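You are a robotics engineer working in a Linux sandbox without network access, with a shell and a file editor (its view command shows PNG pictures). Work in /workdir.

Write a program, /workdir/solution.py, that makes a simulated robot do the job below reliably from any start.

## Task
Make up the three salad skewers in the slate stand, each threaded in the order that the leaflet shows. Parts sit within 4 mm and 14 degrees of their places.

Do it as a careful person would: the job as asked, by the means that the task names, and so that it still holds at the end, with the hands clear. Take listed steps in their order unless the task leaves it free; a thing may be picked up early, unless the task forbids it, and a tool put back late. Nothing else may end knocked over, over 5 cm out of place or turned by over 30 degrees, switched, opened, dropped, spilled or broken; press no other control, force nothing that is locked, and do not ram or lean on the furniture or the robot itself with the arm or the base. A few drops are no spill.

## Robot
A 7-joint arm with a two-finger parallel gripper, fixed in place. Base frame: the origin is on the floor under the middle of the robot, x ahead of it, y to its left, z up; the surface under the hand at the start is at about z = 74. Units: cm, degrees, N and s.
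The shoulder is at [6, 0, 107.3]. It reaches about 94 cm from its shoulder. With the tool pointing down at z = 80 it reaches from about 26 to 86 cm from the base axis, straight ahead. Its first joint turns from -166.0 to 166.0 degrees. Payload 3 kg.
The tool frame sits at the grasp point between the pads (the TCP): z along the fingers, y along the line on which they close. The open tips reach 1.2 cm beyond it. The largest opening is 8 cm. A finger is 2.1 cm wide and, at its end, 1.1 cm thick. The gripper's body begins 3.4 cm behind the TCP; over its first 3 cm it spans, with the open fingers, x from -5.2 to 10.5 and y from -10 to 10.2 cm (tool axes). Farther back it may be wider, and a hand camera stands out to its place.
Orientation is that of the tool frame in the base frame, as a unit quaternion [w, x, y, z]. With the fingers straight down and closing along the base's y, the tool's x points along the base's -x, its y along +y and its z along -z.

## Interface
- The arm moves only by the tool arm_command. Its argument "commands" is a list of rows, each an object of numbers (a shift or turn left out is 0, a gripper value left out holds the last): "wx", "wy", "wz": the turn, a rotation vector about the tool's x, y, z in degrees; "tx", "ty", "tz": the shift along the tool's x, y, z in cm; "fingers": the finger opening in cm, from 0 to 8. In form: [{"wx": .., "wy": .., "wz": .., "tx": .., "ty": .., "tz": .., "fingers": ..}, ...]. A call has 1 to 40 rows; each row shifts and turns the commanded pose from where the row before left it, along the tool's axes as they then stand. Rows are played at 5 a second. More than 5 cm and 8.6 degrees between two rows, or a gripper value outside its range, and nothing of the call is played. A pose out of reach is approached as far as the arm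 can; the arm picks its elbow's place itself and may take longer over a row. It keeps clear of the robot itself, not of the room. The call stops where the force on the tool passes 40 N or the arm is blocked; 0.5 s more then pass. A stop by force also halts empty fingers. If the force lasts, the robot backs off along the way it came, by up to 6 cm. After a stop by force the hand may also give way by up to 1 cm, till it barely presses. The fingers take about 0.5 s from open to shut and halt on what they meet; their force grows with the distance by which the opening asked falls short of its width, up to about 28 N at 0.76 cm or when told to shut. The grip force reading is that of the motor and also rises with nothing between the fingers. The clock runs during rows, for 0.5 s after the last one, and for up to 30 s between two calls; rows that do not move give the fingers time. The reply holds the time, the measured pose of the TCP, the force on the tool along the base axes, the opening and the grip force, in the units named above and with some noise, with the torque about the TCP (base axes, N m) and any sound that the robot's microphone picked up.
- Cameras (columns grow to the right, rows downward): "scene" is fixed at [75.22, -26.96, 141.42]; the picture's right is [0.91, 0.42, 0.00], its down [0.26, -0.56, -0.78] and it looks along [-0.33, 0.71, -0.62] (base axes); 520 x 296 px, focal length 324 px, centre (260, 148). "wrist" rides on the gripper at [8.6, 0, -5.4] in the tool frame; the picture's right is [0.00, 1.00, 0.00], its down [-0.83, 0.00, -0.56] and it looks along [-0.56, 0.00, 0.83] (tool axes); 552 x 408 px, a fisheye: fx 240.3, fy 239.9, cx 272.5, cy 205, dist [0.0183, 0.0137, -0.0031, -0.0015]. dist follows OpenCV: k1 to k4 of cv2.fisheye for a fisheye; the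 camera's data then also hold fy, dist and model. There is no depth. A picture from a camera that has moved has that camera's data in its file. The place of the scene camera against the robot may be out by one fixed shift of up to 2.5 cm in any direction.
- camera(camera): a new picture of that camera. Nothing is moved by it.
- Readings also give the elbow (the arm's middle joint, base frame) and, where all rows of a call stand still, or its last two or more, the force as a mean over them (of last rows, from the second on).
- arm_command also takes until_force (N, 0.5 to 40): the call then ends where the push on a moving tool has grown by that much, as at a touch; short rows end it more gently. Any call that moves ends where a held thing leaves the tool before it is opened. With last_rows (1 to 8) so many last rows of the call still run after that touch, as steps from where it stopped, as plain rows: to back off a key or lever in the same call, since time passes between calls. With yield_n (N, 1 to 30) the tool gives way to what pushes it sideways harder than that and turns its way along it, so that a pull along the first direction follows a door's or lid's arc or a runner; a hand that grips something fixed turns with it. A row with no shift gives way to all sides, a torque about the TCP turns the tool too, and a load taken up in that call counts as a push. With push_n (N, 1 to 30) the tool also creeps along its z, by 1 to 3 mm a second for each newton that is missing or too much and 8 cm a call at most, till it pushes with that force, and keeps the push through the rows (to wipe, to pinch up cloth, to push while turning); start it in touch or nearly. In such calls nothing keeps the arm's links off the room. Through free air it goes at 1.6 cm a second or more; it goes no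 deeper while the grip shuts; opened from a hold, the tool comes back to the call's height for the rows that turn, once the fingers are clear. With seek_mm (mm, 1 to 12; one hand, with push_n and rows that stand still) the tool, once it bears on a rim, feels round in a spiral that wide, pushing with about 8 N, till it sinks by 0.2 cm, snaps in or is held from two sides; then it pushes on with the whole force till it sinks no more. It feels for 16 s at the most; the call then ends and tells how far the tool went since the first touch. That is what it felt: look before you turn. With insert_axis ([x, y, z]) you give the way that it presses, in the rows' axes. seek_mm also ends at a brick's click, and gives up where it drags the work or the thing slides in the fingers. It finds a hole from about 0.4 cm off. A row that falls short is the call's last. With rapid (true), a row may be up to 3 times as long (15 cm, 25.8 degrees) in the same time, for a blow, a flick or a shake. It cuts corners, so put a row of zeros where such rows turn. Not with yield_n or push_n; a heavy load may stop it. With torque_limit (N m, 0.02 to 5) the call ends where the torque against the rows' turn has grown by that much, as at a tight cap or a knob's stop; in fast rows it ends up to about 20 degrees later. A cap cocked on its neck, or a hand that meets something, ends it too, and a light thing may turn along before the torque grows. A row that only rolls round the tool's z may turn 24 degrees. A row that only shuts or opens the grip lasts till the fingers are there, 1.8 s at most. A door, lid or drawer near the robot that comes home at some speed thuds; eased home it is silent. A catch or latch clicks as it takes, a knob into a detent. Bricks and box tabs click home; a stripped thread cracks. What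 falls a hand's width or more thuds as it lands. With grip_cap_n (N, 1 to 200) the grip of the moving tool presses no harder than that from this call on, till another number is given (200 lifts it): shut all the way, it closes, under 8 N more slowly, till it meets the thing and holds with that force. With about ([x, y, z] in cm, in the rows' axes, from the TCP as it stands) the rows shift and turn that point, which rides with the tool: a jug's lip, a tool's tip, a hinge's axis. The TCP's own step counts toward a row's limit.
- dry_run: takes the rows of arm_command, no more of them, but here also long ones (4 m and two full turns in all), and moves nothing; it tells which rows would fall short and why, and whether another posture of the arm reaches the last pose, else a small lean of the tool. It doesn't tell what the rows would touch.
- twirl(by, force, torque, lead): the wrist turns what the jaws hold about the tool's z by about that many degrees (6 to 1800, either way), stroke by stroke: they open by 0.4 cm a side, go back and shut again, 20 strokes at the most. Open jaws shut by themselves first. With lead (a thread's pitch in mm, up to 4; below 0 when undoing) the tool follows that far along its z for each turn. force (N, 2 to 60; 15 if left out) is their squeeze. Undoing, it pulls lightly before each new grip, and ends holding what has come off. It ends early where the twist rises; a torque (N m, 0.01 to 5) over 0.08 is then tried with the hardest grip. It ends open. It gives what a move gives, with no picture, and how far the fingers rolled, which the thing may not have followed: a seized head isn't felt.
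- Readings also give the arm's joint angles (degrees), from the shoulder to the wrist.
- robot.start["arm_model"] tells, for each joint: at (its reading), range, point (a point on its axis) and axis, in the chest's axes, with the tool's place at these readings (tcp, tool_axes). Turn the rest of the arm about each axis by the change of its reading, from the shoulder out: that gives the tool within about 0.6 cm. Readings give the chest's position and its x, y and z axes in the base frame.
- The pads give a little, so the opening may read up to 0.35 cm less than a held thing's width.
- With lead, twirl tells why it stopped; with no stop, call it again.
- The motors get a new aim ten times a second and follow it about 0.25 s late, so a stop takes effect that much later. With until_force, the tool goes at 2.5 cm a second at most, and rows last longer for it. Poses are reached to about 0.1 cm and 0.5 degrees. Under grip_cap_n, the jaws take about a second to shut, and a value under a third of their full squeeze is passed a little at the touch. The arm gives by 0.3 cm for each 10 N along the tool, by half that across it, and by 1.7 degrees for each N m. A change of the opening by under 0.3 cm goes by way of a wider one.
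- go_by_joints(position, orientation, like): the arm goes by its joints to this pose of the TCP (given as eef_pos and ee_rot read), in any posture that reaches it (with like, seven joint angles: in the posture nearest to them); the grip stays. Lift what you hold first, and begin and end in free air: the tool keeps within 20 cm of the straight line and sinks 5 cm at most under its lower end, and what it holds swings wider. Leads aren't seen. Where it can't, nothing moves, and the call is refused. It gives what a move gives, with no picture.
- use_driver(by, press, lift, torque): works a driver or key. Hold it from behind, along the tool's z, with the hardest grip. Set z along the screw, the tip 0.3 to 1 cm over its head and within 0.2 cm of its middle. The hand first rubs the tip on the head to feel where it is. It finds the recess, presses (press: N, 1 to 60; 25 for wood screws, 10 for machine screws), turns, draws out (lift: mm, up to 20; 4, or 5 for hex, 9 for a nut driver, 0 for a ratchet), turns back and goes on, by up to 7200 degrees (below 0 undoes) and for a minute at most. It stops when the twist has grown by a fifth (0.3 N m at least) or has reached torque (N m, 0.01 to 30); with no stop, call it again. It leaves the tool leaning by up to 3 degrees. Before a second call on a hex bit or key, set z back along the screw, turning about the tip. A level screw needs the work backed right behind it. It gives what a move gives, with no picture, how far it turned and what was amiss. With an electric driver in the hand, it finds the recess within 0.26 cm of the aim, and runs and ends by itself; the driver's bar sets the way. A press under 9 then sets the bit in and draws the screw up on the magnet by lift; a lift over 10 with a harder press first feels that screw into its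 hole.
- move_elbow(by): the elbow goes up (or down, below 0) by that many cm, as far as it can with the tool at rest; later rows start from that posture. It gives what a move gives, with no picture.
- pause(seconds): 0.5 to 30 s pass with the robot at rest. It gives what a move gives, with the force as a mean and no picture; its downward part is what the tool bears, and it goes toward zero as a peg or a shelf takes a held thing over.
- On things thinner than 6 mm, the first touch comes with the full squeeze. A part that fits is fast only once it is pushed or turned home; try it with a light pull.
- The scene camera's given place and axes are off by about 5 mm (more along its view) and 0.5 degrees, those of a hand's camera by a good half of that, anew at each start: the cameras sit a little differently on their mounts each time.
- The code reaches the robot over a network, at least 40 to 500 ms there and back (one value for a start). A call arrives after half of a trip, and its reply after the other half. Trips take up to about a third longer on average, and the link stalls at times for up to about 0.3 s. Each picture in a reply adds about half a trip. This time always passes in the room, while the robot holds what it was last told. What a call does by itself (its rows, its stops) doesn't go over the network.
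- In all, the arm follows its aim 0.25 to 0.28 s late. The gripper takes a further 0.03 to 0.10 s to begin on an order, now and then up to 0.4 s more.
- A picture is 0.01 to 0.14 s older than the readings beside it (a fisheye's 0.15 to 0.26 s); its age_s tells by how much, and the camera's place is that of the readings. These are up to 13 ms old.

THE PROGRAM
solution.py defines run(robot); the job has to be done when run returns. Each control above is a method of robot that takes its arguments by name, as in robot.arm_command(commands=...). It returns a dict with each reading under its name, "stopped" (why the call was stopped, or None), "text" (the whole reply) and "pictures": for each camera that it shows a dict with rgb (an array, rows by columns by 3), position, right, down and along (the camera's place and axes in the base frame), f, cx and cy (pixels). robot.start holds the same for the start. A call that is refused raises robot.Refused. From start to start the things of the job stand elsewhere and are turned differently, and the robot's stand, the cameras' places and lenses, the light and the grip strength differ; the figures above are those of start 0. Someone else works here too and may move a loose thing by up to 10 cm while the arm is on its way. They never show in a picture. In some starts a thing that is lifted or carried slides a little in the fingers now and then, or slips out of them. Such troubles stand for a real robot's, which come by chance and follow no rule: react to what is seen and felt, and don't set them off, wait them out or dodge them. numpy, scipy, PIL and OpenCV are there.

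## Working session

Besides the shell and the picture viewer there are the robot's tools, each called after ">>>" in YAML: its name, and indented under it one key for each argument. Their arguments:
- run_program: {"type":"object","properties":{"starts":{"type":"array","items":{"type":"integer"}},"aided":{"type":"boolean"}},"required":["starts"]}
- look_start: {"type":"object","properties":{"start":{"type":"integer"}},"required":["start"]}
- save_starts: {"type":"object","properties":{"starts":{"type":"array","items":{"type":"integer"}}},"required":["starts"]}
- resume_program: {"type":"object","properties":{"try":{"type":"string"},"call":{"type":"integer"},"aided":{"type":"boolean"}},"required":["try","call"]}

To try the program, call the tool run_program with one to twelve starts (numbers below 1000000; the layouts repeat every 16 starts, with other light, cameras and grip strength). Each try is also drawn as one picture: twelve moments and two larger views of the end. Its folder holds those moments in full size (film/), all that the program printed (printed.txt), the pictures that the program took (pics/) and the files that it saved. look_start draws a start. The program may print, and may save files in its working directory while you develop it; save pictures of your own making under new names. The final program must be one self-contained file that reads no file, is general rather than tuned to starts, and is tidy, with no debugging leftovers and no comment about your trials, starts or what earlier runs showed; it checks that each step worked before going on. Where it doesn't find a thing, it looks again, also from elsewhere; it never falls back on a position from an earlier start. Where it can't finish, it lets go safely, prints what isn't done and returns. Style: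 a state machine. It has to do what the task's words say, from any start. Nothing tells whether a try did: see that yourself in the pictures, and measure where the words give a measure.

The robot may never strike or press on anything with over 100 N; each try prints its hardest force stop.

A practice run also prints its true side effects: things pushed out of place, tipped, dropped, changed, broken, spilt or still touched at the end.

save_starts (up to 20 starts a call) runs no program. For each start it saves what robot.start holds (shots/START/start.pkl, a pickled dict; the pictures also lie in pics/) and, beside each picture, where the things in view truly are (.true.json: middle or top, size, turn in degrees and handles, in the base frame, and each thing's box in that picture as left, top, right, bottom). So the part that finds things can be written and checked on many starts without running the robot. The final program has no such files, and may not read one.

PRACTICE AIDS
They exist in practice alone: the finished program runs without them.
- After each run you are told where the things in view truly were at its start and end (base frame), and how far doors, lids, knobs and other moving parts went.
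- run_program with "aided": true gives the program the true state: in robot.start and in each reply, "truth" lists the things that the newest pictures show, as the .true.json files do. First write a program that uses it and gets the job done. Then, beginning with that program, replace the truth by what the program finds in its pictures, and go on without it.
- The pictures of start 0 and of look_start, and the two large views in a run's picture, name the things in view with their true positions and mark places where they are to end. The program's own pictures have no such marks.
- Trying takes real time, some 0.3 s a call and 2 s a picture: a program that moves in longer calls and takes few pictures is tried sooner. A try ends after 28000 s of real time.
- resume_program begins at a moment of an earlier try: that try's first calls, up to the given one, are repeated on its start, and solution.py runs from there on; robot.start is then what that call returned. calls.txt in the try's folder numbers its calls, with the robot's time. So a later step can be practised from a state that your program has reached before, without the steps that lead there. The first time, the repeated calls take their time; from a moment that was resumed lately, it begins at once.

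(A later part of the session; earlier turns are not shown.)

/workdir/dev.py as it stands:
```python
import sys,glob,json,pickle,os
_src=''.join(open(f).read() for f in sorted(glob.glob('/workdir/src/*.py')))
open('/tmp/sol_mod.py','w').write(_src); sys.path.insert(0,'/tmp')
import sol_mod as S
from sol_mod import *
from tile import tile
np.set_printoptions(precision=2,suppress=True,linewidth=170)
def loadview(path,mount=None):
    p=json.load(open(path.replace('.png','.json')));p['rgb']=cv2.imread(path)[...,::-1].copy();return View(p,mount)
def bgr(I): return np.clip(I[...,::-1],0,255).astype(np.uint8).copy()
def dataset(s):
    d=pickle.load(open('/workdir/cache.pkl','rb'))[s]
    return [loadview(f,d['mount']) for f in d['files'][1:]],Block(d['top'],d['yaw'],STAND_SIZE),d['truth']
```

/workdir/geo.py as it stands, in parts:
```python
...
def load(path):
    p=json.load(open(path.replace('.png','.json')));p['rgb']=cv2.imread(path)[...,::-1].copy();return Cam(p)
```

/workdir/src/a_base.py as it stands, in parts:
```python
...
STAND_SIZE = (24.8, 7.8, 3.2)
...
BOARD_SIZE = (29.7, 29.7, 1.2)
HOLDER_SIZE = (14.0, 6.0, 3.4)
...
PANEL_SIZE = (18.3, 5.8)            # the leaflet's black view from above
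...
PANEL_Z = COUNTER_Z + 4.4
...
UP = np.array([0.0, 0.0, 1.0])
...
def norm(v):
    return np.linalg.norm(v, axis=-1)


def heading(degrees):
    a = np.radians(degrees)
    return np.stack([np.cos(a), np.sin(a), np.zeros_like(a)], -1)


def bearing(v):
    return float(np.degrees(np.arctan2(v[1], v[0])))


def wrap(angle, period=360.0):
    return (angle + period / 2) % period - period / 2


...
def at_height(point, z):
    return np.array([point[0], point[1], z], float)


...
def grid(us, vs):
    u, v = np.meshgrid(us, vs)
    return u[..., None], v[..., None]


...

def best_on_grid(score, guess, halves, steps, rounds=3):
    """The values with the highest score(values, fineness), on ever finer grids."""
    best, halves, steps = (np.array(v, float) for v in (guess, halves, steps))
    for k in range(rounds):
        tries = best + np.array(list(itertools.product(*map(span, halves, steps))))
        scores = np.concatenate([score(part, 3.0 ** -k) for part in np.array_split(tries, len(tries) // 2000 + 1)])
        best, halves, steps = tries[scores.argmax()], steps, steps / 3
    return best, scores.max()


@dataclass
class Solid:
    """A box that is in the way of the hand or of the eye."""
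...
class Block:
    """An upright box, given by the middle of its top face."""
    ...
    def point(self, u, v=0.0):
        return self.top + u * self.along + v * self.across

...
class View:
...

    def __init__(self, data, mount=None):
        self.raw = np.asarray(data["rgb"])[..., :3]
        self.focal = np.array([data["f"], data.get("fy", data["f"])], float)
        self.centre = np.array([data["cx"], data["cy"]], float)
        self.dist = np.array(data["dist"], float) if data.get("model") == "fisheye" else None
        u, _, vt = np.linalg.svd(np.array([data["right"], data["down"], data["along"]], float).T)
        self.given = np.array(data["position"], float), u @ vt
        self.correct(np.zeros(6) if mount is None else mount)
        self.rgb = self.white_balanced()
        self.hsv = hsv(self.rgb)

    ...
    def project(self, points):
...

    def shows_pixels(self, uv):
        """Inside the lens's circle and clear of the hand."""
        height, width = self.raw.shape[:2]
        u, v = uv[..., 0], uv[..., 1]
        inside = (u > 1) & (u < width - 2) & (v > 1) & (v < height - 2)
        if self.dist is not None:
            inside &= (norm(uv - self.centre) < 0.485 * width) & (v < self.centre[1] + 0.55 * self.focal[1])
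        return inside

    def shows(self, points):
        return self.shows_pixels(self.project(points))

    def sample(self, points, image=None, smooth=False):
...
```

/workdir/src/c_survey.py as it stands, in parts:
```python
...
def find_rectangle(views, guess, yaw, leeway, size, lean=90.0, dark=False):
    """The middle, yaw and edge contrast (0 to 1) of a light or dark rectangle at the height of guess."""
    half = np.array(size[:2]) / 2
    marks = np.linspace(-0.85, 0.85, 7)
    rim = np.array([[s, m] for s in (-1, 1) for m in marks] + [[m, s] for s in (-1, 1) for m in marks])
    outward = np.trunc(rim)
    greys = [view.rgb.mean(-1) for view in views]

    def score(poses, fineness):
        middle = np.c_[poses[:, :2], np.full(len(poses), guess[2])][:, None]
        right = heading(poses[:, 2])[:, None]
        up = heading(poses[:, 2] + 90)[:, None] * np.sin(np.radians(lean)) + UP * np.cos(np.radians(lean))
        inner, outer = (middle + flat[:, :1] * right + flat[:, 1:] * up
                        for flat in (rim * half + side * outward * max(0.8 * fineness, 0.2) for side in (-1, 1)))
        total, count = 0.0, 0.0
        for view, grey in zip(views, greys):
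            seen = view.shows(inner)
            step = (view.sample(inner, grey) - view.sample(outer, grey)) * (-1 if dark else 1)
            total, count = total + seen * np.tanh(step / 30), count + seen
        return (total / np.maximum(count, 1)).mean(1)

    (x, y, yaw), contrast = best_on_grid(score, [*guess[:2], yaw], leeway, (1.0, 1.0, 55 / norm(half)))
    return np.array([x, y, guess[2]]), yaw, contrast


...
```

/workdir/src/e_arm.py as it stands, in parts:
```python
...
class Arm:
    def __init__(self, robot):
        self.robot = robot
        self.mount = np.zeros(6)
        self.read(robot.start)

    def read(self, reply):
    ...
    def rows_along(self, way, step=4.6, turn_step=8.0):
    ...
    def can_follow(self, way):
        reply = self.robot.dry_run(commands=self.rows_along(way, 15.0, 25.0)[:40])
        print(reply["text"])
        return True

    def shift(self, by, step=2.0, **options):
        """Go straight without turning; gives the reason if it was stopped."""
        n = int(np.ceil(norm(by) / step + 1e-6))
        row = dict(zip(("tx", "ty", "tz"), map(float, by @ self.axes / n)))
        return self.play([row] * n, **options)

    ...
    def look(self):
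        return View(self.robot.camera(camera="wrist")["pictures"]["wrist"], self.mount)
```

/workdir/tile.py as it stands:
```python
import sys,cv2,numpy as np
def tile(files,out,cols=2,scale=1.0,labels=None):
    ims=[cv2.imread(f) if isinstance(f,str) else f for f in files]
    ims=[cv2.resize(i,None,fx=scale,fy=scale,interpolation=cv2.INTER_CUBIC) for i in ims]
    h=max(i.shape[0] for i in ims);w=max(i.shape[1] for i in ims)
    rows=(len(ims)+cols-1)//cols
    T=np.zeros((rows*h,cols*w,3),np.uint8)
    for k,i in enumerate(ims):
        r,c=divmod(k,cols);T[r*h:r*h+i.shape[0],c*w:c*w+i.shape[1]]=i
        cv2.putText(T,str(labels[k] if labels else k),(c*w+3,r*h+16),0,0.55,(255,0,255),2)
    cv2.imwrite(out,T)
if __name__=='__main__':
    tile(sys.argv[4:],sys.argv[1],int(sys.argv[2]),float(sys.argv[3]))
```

```bash
cd /workdir; python3 - <<'E'
s=open('src/c_survey.py').read()
a=s.index('        inner, outer = (middle'); b=s.index('    (x, y, yaw), contrast')
s=s[:a]+'''        inner, outer = (without_glare(middle + flat[:, :1] * right + flat[:, 1:] * up)
                        for flat in (rim * half + side * outward * max(0.8 * fineness, 0.2) for side in (-1, 1)))
        return np.nan_to_num(np.tanh((outer - inner if dark else inner - outer) / 30)).mean(1)

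'''+s[b:]
s=s.replace('''    def score(poses, fineness):
        middle = np.c_''','''    def without_glare(points):
        return np.fmin.reduce([np.where(view.shows(points), view.sample(points, grey), np.nan)
                               for view, grey in zip(views, greys)])

    def score(poses, fineness):
        middle = np.c_''')
open('src/c_survey.py','w').write(s)
E
cat > t7.py <<'E'
from dev import *
import time
for s in range(16):
    V,st,T=dataset(s); t0=time.time()
    K=np.array([t['centre'] for t in T if 'skewer' in t['name']])
    top,yaw,c=find_rectangle([V[i] for i in (6,9,10,11,12,13,14)],at_height(st.point(33,4),75.2),st.yaw,(13,13,30),BOARD_SIZE); board=Block(top,yaw,BOARD_SIZE); d=top-st.top; t1=time.time()
    print(s,'board',np.r_[d@st.along,d@st.across,yaw-st.yaw,c],end=' ')
    top,yaw,c=find_rectangle(V[6:9],at_height(st.point(-23,5),77.4),st.yaw+90,(14,14,90),HOLDER_SIZE); holder=Block(top,yaw,HOLDER_SIZE); t2=time.time()
    print('holder',np.r_[(top-K.mean(0))[:2],wrap(yaw-bearing(K[2]-K[0]),180),c],end=' ')
    LV=[V[i] for i in (7,9,10,11)]
    top,yaw,c=find_rectangle(LV,at_height(st.point(10,30),PANEL_Z),st.yaw,(13,13,30),PANEL_SIZE,30,True); d=top-st.top; t3=time.time()
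    print('leaf',np.r_[d@st.along,d@st.across,yaw-st.yaw,c],round(t3-t0,1))
E
python3 t7.py
```

```text
0 board [32.84  4.47  0.    0.96] holder [-8.17 -0.92 67.69  0.55] leaf [15.03 31.09 14.01  0.54] 3.6
1 board [32.84  4.47  0.    0.74] holder [ 0.18 -0.11 -1.46  0.95] leaf [ 10.38  26.78 -14.01   0.61] 3.2
2 board [32.84  4.47  0.29  0.86] holder [ 0.01 -0.01  0.25  0.95] leaf [ 9.14 27.09 -7.64  0.58] 3.4
3 board [32.69  4.47  0.    0.79] holder [-0.13 -0.28  0.41  0.97] leaf [11.41 27.64 -3.82  0.8 ] 3.6
4 board [32.92  4.39 -0.29  0.92] holder [ 0.09 -0.17  1.54  0.94] leaf [10.62 28.11  3.82  0.61] 3.8
5 board [32.68  4.63  0.29  0.81] holder [-0.1  -0.09  0.16  0.97] leaf [  9.54  25.76 -13.37   0.49] 3.8
6 board [31.59  3.84  0.58  0.95] holder [ 0.01 -0.01  0.59  0.98] leaf [17.08 25.77  2.55  0.91] 3.6
7 board [37.89  2.88  0.29  0.75] holder [ 0.07 -0.01 -0.08  0.94] leaf [ -3.45  22.8  -17.83   0.85] 3.9
8 board [31.98  4.71  1.45  0.86] holder [ -6.96  -5.36 -84.94   0.47] leaf [14.4  28.12  1.91  0.93] 3.7
9 board [32.84  4.63  1.45  0.81] holder [-0.08 -0.18 -0.22  0.95] leaf [12.04 30.15  3.18  0.6 ] 3.6
10 board [34.34  3.29 -1.75  0.7 ] holder [ 0.09 -0.2   0.49  0.99] leaf [10.55 25.68 -8.28  0.87] 3.8
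11 board [32.69  4.63  0.29  0.81] holder [ 0.01 -0.13 -0.36  0.91] leaf [ 0.73 20.73 -7.64  0.87] 3.8
12 board [32.61  4.4   0.    0.77] holder [-0.18  0.01  0.3   0.95] leaf [12.9  28.49  5.09  0.82] 3.5
13 board [32.92  4.55 -0.29  0.95] holder [ 0.11  0.01 -1.53  0.92] leaf [13.46 28.12  8.28  0.88] 3.4
14 board [33.    4.44 -0.29  0.81] holder [-0.02 -0.02  0.01  0.94] leaf [ 0.78 27.88  7.64  0.49] 3.6
15 board [32.76  4.39  0.    0.9 ] holder [ 0.03  0.08 -0.22  0.98] leaf [ 2.77 27.34 -5.73  0.68] 3.6
```

```bash
cd /workdir; python3 - <<'E'
s=open('src/c_survey.py').read()
a=s.index('    def without_glare'); b=s.index('    (x, y, yaw), contrast')
s=s[:a]+'''    def brightness(points):
        return np.ma.array([view.sample(points, grey) for view, grey in zip(views, greys)],
                           mask=[~view.shows(points) for view in views])

    def score(poses, fineness):
        middle = np.c_[poses[:, :2], np.full(len(poses), guess[2])][:, None]
        right = heading(poses[:, 2])[:, None]
        up = heading(poses[:, 2] + 90)[:, None] * np.sin(np.radians(lean)) + UP * np.cos(np.radians(lean))
        inner, outer = (brightness(middle + flat[:, :1] * right + flat[:, 1:] * up)
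                        for flat in (rim * half + side * outward * max(0.8 * fineness, 0.2) for side in (-1, 1)))
        in_each_view = np.tanh((inner - outer) / 30).mean(0).filled(0)
        without_glare = np.tanh((inner.min(0) - outer.min(0)) / 30).filled(0)
        return (in_each_view + without_glare).mean(1) / (-2 if dark else 2)

'''+s[b:]
open('src/c_survey.py','w').write(s)
s=open('src/a_base.py').read()
s=s.replace("def __init__(self, data, mount=None):","def __init__(self, data, mount=None, gap=8.0):\n        self.gap = gap")
a=s.index('    def shows_pixels'); b=s.index('    def shows(self')
s=s[:a]+'''    def shows_pixels(self, uv):
        """Inside the lens's circle and clear of the hand."""
        height, width = self.raw.shape[:2]
        inside = (uv[..., 0] > 1) & (uv[..., 0] < width - 2) & (uv[..., 1] > 1) & (uv[..., 1] < height - 2)
        if self.dist is None:
            return inside
        x, y = np.moveaxis((uv - self.centre) / self.focal, -1, 0)
        return inside & (x * x + y * y < 1.22) & (y < 0.55) & ((y < 0.23) | (np.abs(x) < 0.042 * self.gap))

'''+s[b:]
open('src/a_base.py','w').write(s)
s=open('src/e_arm.py').read()
s=s.replace('["wrist"], self.mount)','["wrist"], self.mount, self.gap)')
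a=s.index('        reply = self.robot.dry_run'); b=s.index('    def shift')
s=s[:a]+'''        return "would fall short" not in self.robot.dry_run(commands=self.rows_along(way, 15.0, 25.0)[:40])

'''+s[b:]
open('src/e_arm.py','w').write(s)
E
python3 t7.py
```

```text
0 board [32.84  4.47  0.    0.82] holder [ -2.17   4.86 -89.03   0.47] leaf [12.83 29.99  5.73  1.  ] 4.5
1 board [32.92  4.55  0.    0.65] holder [ 0.18 -0.11 -0.66  0.82] leaf [ 10.3  26.7 -12.1   1. ] 3.6
2 board [32.92  4.55  0.    0.74] holder [ 0.01  0.1  -0.55  0.96] leaf [  8.91  27.33 -10.82   1.  ] 3.4
3 board [32.92  4.55 -0.29  0.63] holder [-0.13 -0.28  0.41  0.88] leaf [11.26 27.8  -0.64  1.  ] 3.6
4 board [33.    4.47 -0.29  0.8 ] holder [ 0.09 -0.17 -0.07  0.89] leaf [10.94 28.27  2.55  1.  ] 3.6
5 board [32.77  0.46 -0.29  0.52] holder [-0.1  -0.09  0.16  0.86] leaf [  6.    26.77 -14.01   1.  ] 3.7
6 board [31.66  3.92  0.29  0.82] holder [-0.1  -0.01 -0.21  0.98] leaf [16.92 25.93  3.18  1.  ] 3.9
7 board [37.89  2.88  0.29  0.63] holder [ 0.07 -0.01 -0.08  0.93] leaf [ -3.57  22.8  -18.46   1.  ] 4.1
8 board [32.06  4.78  1.16  0.74] holder [ 0.15 -0.03 -0.43  0.75] leaf [14.4  27.96  1.91  1.  ] 3.7
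9 board [33.    4.63  0.87  0.66] holder [-0.08 -0.18 -0.22  0.96] leaf [11.1  30.    5.73  1.  ] 3.5
10 board [34.49  3.29 -2.33  0.6 ] holder [ 0.09 -0.09 -0.31  0.89] leaf [10.71 25.68 -9.55  1.  ] 3.6
11 board [32.84  4.63  0.    0.69] holder [ 0.01 -0.13 -0.36  0.77] leaf [ 0.65 20.81 -9.55  1.  ] 3.5
12 board [32.77  4.39 -0.29  0.55] holder [-0.18  0.01  0.3   0.96] leaf [12.9  28.64  6.37  1.  ] 3.6
13 board [32.84  4.63  0.    0.82] holder [ 0.11  0.01 -1.53  0.93] leaf [13.46 28.43  8.91  1.  ] 4.3
14 board [32.89  4.56  0.    0.71] holder [-0.02 -0.02  0.01  0.77] leaf [ 3.78 28.22  7.64  1.  ] 3.9
15 board [32.84  4.47  0.    0.75] holder [ 0.03  0.08 -0.22  0.98] leaf [ 2.85 27.57 -7.64  1.  ] 4.3
```

```bash
cd /workdir; cat > t8.py <<'E'
from dev import *
rows=[]
for s in (0,8,14):
    V,st,T=dataset(s); row=[]; A=[]
    u,v=grid(np.arange(-38,-8,.14),np.arange(20,-16,-.14)); P=st.point(u,v); P[...,2]=77.4
    for i in (0,2,4,6,7,8,9):
        w=V[i]; I=np.where(w.shows(P)[...,None],w.sample(P),np.nan); A.append(I); row.append(bgr(np.nan_to_num(I)))
    row.append(bgr(np.nan_to_num(np.nanmin(A,0))))
    rows.append(np.hstack(row))
cv2.imwrite('v/o.png',np.vstack(rows))
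E
python3 t8.py 2>/dev/null
```

```text
(no output)
```

View /workdir/v/o.png

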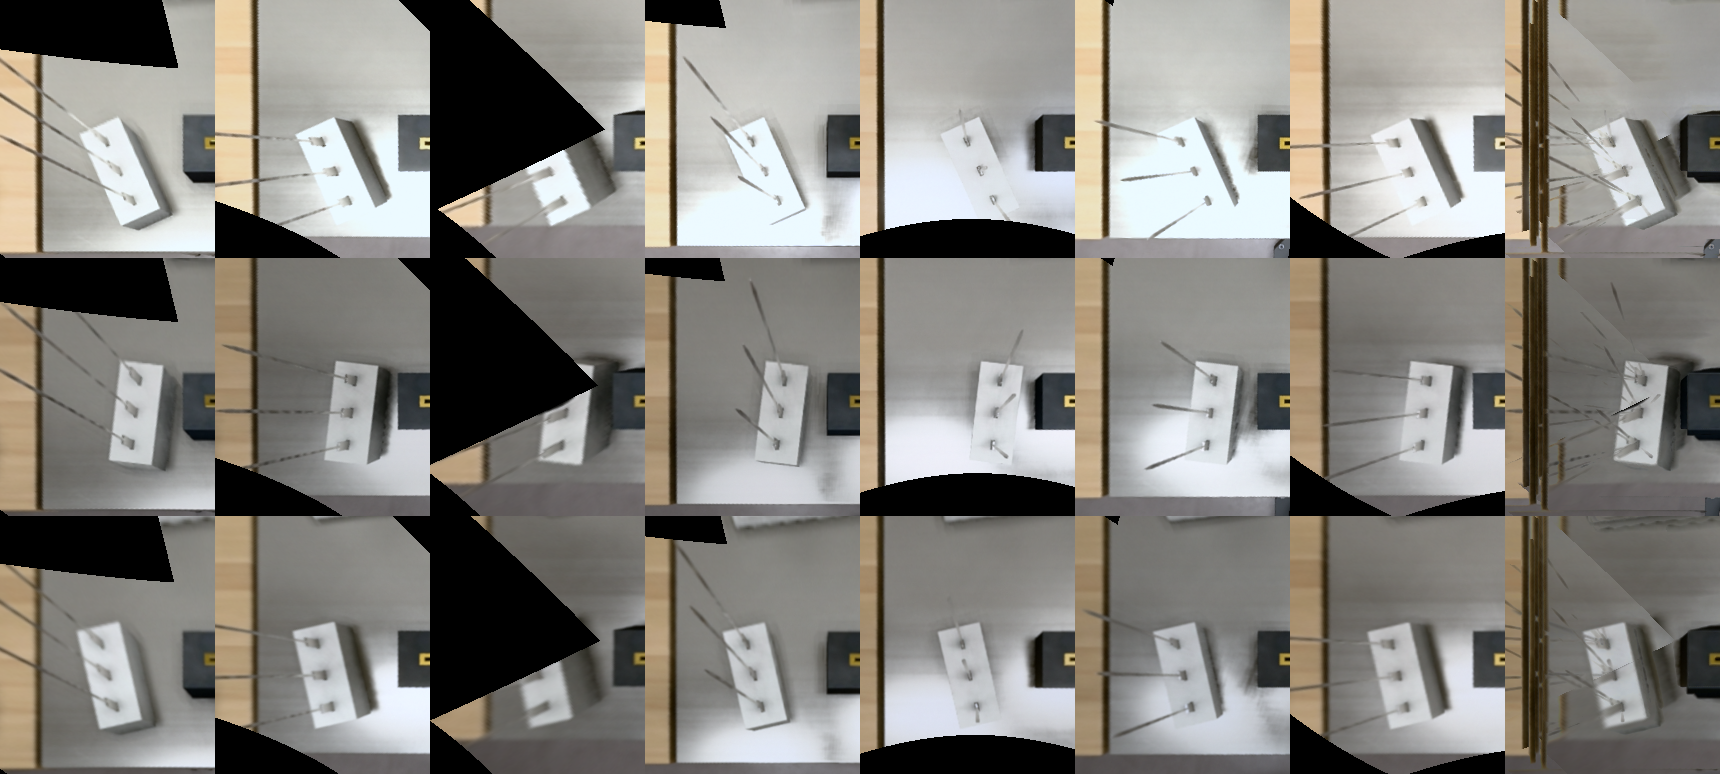

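```bash
cd /workdir; python3 - <<'E'
s=open('src/a_base.py').read()
a=s.index('def best_on_grid'); b=s.index('@dataclass\nclass Solid')
s=s[:a]+'''def best_on_grid(score, guess, halves, steps, rivals=8):
    """The values with the highest score(values, fineness): a coarse grid, then finer ones around its peaks."""
    def scores_around(middle, halves, fineness):
        tries = middle + np.array(list(itertools.product(*map(span, halves, steps * fineness))))
        parts = np.array_split(tries, len(tries) // 2000 + 1)
        return tries, np.concatenate([score(part, fineness) for part in parts])

    steps = np.array(steps, float)
    coarse, heights = scores_around(np.array(guess, float), halves, 1.0)
    results = []
    for _ in range(rivals):
        best = coarse[heights.argmax()]
        heights[(np.abs(coarse - best) < 2.5 * steps).all(1)] = -np.inf
        for fineness in (1 / 3, 1 / 9):
            tries, scores = scores_around(best, 3 * fineness * steps, fineness)
            best = tries[scores.argmax()]
        results.append((best, scores.max()))
    return max(results, key=lambda result: result[1])


'''+s[b:]
open('src/a_base.py','w').write(s)
E
sed -i 's/find_rectangle(V\[6:9\]/find_rectangle([V[i] for i in (0,6,7,8,9)]/' t7.py; python3 t7.py
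```

```text
0 board [32.84  4.47  0.    0.82] holder [ 0.05 -0.14  0.03  0.79] leaf [12.83 29.99  5.73  1.  ] 5.5
1 board [32.92  4.55  0.    0.65] holder [ 0.18 -0.11 -0.66  0.88] leaf [ 10.3  26.7 -12.1   1. ] 5.2
2 board [32.92  4.55  0.    0.74] holder [ 0.01  0.1  -0.55  0.95] leaf [  8.91  27.33 -10.82   1.  ] 5.3
3 board [32.92  4.55 -0.29  0.63] holder [-0.02 -0.28  0.41  0.89] leaf [11.26 27.8  -0.64  1.  ] 5.3
4 board [33.    4.47 -0.29  0.8 ] holder [ 0.09 -0.17  1.54  0.91] leaf [10.94 28.27  2.55  1.  ] 5.4
5 board [32.84  4.63  0.    0.68] holder [-0.1  -0.09  0.16  0.89] leaf [  6.    26.77 -14.01   1.  ] 5.1
6 board [31.66  3.92  0.29  0.82] holder [ 0.01  0.1  -0.21  0.97] leaf [16.92 25.93  3.18  1.  ] 5.1
7 board [37.89  2.88  0.29  0.63] holder [ 0.07 -0.01  0.72  0.94] leaf [ -3.57  22.8  -18.46   1.  ] 5.3
8 board [32.06  4.78  1.16  0.74] holder [ 0.15 -0.03 -0.43  0.83] leaf [14.4  27.96  1.91  1.  ] 5.6
9 board [33.    4.63  0.87  0.66] holder [-0.08 -0.18 -0.22  0.95] leaf [11.1  30.    5.73  1.  ] 5.6
10 board [34.49  3.29 -2.33  0.6 ] holder [ 0.09 -0.09 -0.31  0.92] leaf [10.71 25.68 -9.55  1.  ] 5.3
11 board [32.84  4.63  0.    0.69] holder [ 0.12 -0.02  0.45  0.85] leaf [ 0.65 20.81 -9.55  1.  ] 5.6
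12 board [32.77  4.39 -0.29  0.55] holder [-0.18  0.01  0.3   0.95] leaf [12.9  28.64  6.37  1.  ] 5.4
13 board [32.84  4.63  0.    0.82] holder [ 0.11  0.01 -0.73  0.94] leaf [13.46 28.43  8.91  1.  ] 9.1
14 board [32.89  4.56  0.    0.71] holder [-0.13 -0.02 -0.79  0.86] leaf [ 3.78 28.22  7.64  1.  ] 9.5
15 board [32.84  4.47  0.    0.75] holder [0.03 0.08 0.58 0.98] leaf [ 2.85 27.57 -7.64  1.  ] 10.2
```

```bash
cd /workdir; cat >> dev.py <<'E'
def closeups():
    out=[]
    for d in sorted(glob.glob('/workdir/runs/011_*')+glob.glob('/workdir/runs/012_*')):
        m=pickle.load(open(d+'/meta.pkl','rb')); L=pickle.load(open(d+'/log.pkl','rb'))
        T=[t for n,k,rep in L for t in rep.get('truth') or []]
        blocks=[Block(t,y,s) for (t,y),s in zip(m['blocks'],(STAND_SIZE,BOARD_SIZE,HOLDER_SIZE))]
        if d.endswith('start5'): blocks[1].top=blocks[1].top+4.2*blocks[1].across
        for name,c,files in m['meta']:
            t=min((t for t in T if name in t['name']),key=lambda t:norm(np.array(t['centre'])-c))
            if norm(np.array(t['centre'])-c)>2: t=None
            out.append(dict(dir=d,name=name,c=c,files=[f'{d}/pics/{f:03d}_wrist.png' for f in files],truth=t,mount=m['mount'],blocks=blocks))
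    return out
E
cat > t9.py <<'E'
from dev import *
C=closeups(); print(len(C),sum(c['truth'] is None for c in C))
ims=[]
for c in C:
    t=c['truth']
    if t is None or 3<t['tilt']<177 or (c['name']=='tomato' and c['dir'].endswith('15')) or (c['name']=='olive' and c['dir'][-2:] in('t3','t5')):
        pair=[]
        for f in c['files']:
            w=loadview(f,c['mount']); u,v=w.project(c['c']).astype(int); I=w.rgb[v-45:v+45,u-45:u+45]
            if c['name']=='olive': I=255*(I/255)**.6
            pair.append(cv2.resize(bgr(I),(210,210),interpolation=cv2.INTER_CUBIC))
        I=np.hstack(pair); cv2.putText(I,c['dir'][-7:]+' '+str(t and (t['tilt'],t['yaw'])),(3,15),0,.5,(255,0,255)); ims.append(I)
while len(ims)%4: ims.append(ims[0]*0)
cv2.imwrite('v/o.png',np.vstack([np.hstack(ims[i:i+4]) for i in range(0,len(ims),4)]))
E
python3 t9.py
```

```text
119 12Traceback (most recent call last):
  File "/workdir/t9.py", line 9, in <module>
    w=loadview(f,c['mount']); u,v=w.project(c['c']).astype(int); I=w.rgb[v-45:v+45,u-45:u+45]
  File "/workdir/dev.py", line 9, in loadview
    p=json.load(open(path.replace('.png','.json')));p['rgb']=cv2.imread(path)[...,::-1].copy();return View(p,mount)
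                ~~~~^^^^^^^^^^^^^^^^^^^^^^^^^^^^^^
FileNotFoundError: [Errno 2] No such file or directory: '/workdir/runs/011_start16/pics/038_wrist.json'
```

View /workdir/v/o.png

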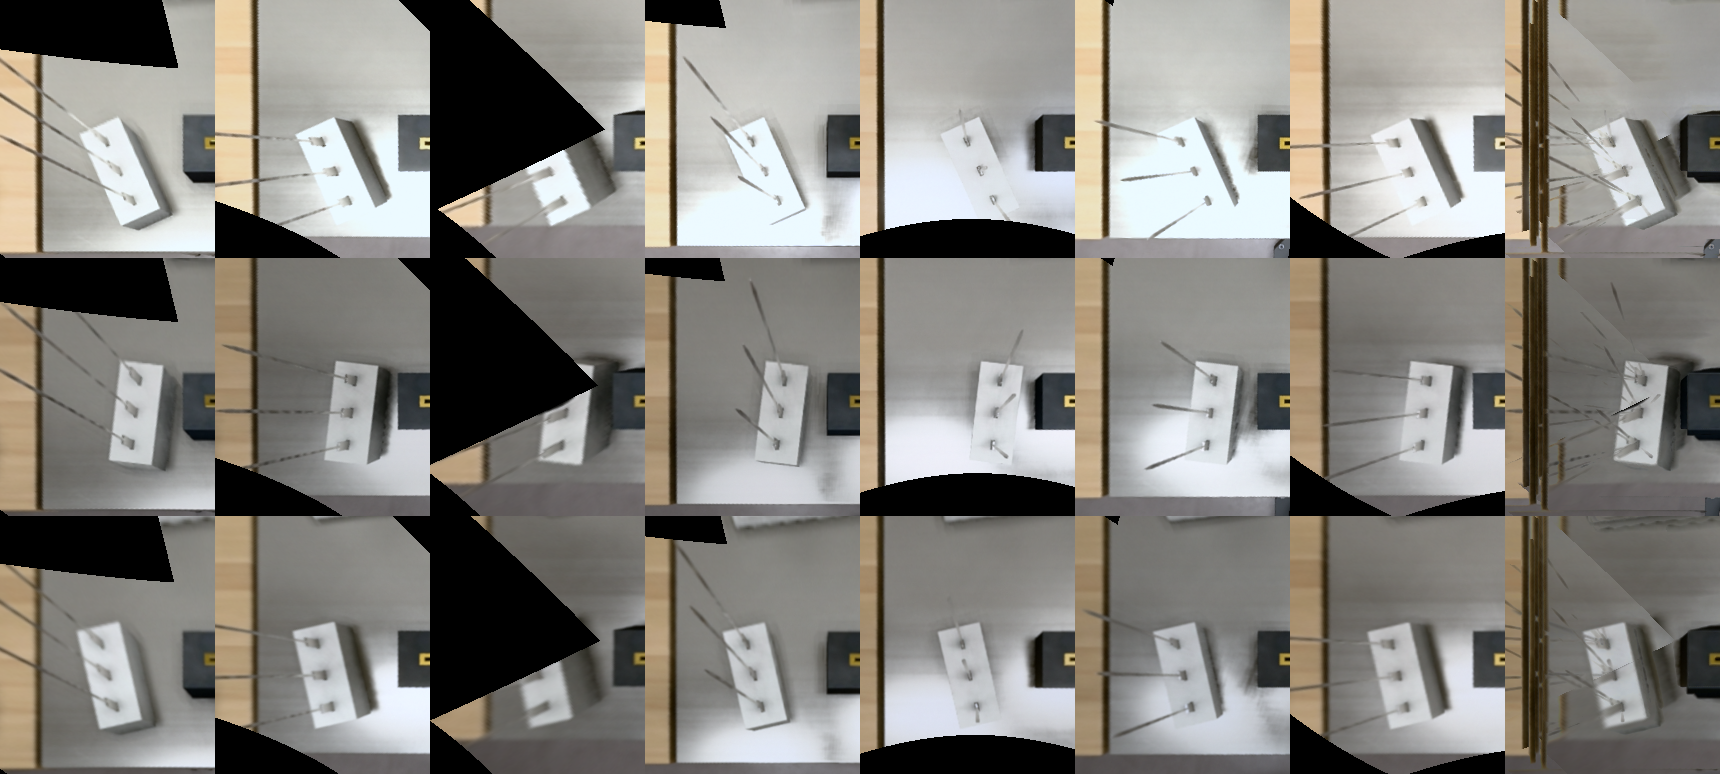

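```bash
cd /workdir; python3 - <<'E'
s=open('dev.py').read()
s=s.replace("files=[f'{d}/pics/{f:03d}_wrist.png' for f in files]","files=[names[f] for f in files]")
s=s.replace("        blocks=[Block(t,y,s)","        names=dict(zip([i for i,l in enumerate(L) if l[0] in('start','camera')],sorted(glob.glob(d+'/pics/*_wrist.png'))))\n        blocks=[Block(t,y,s)")
open('dev.py','w').write(s)
E
python3 t9.py
```

```text
119 12
```

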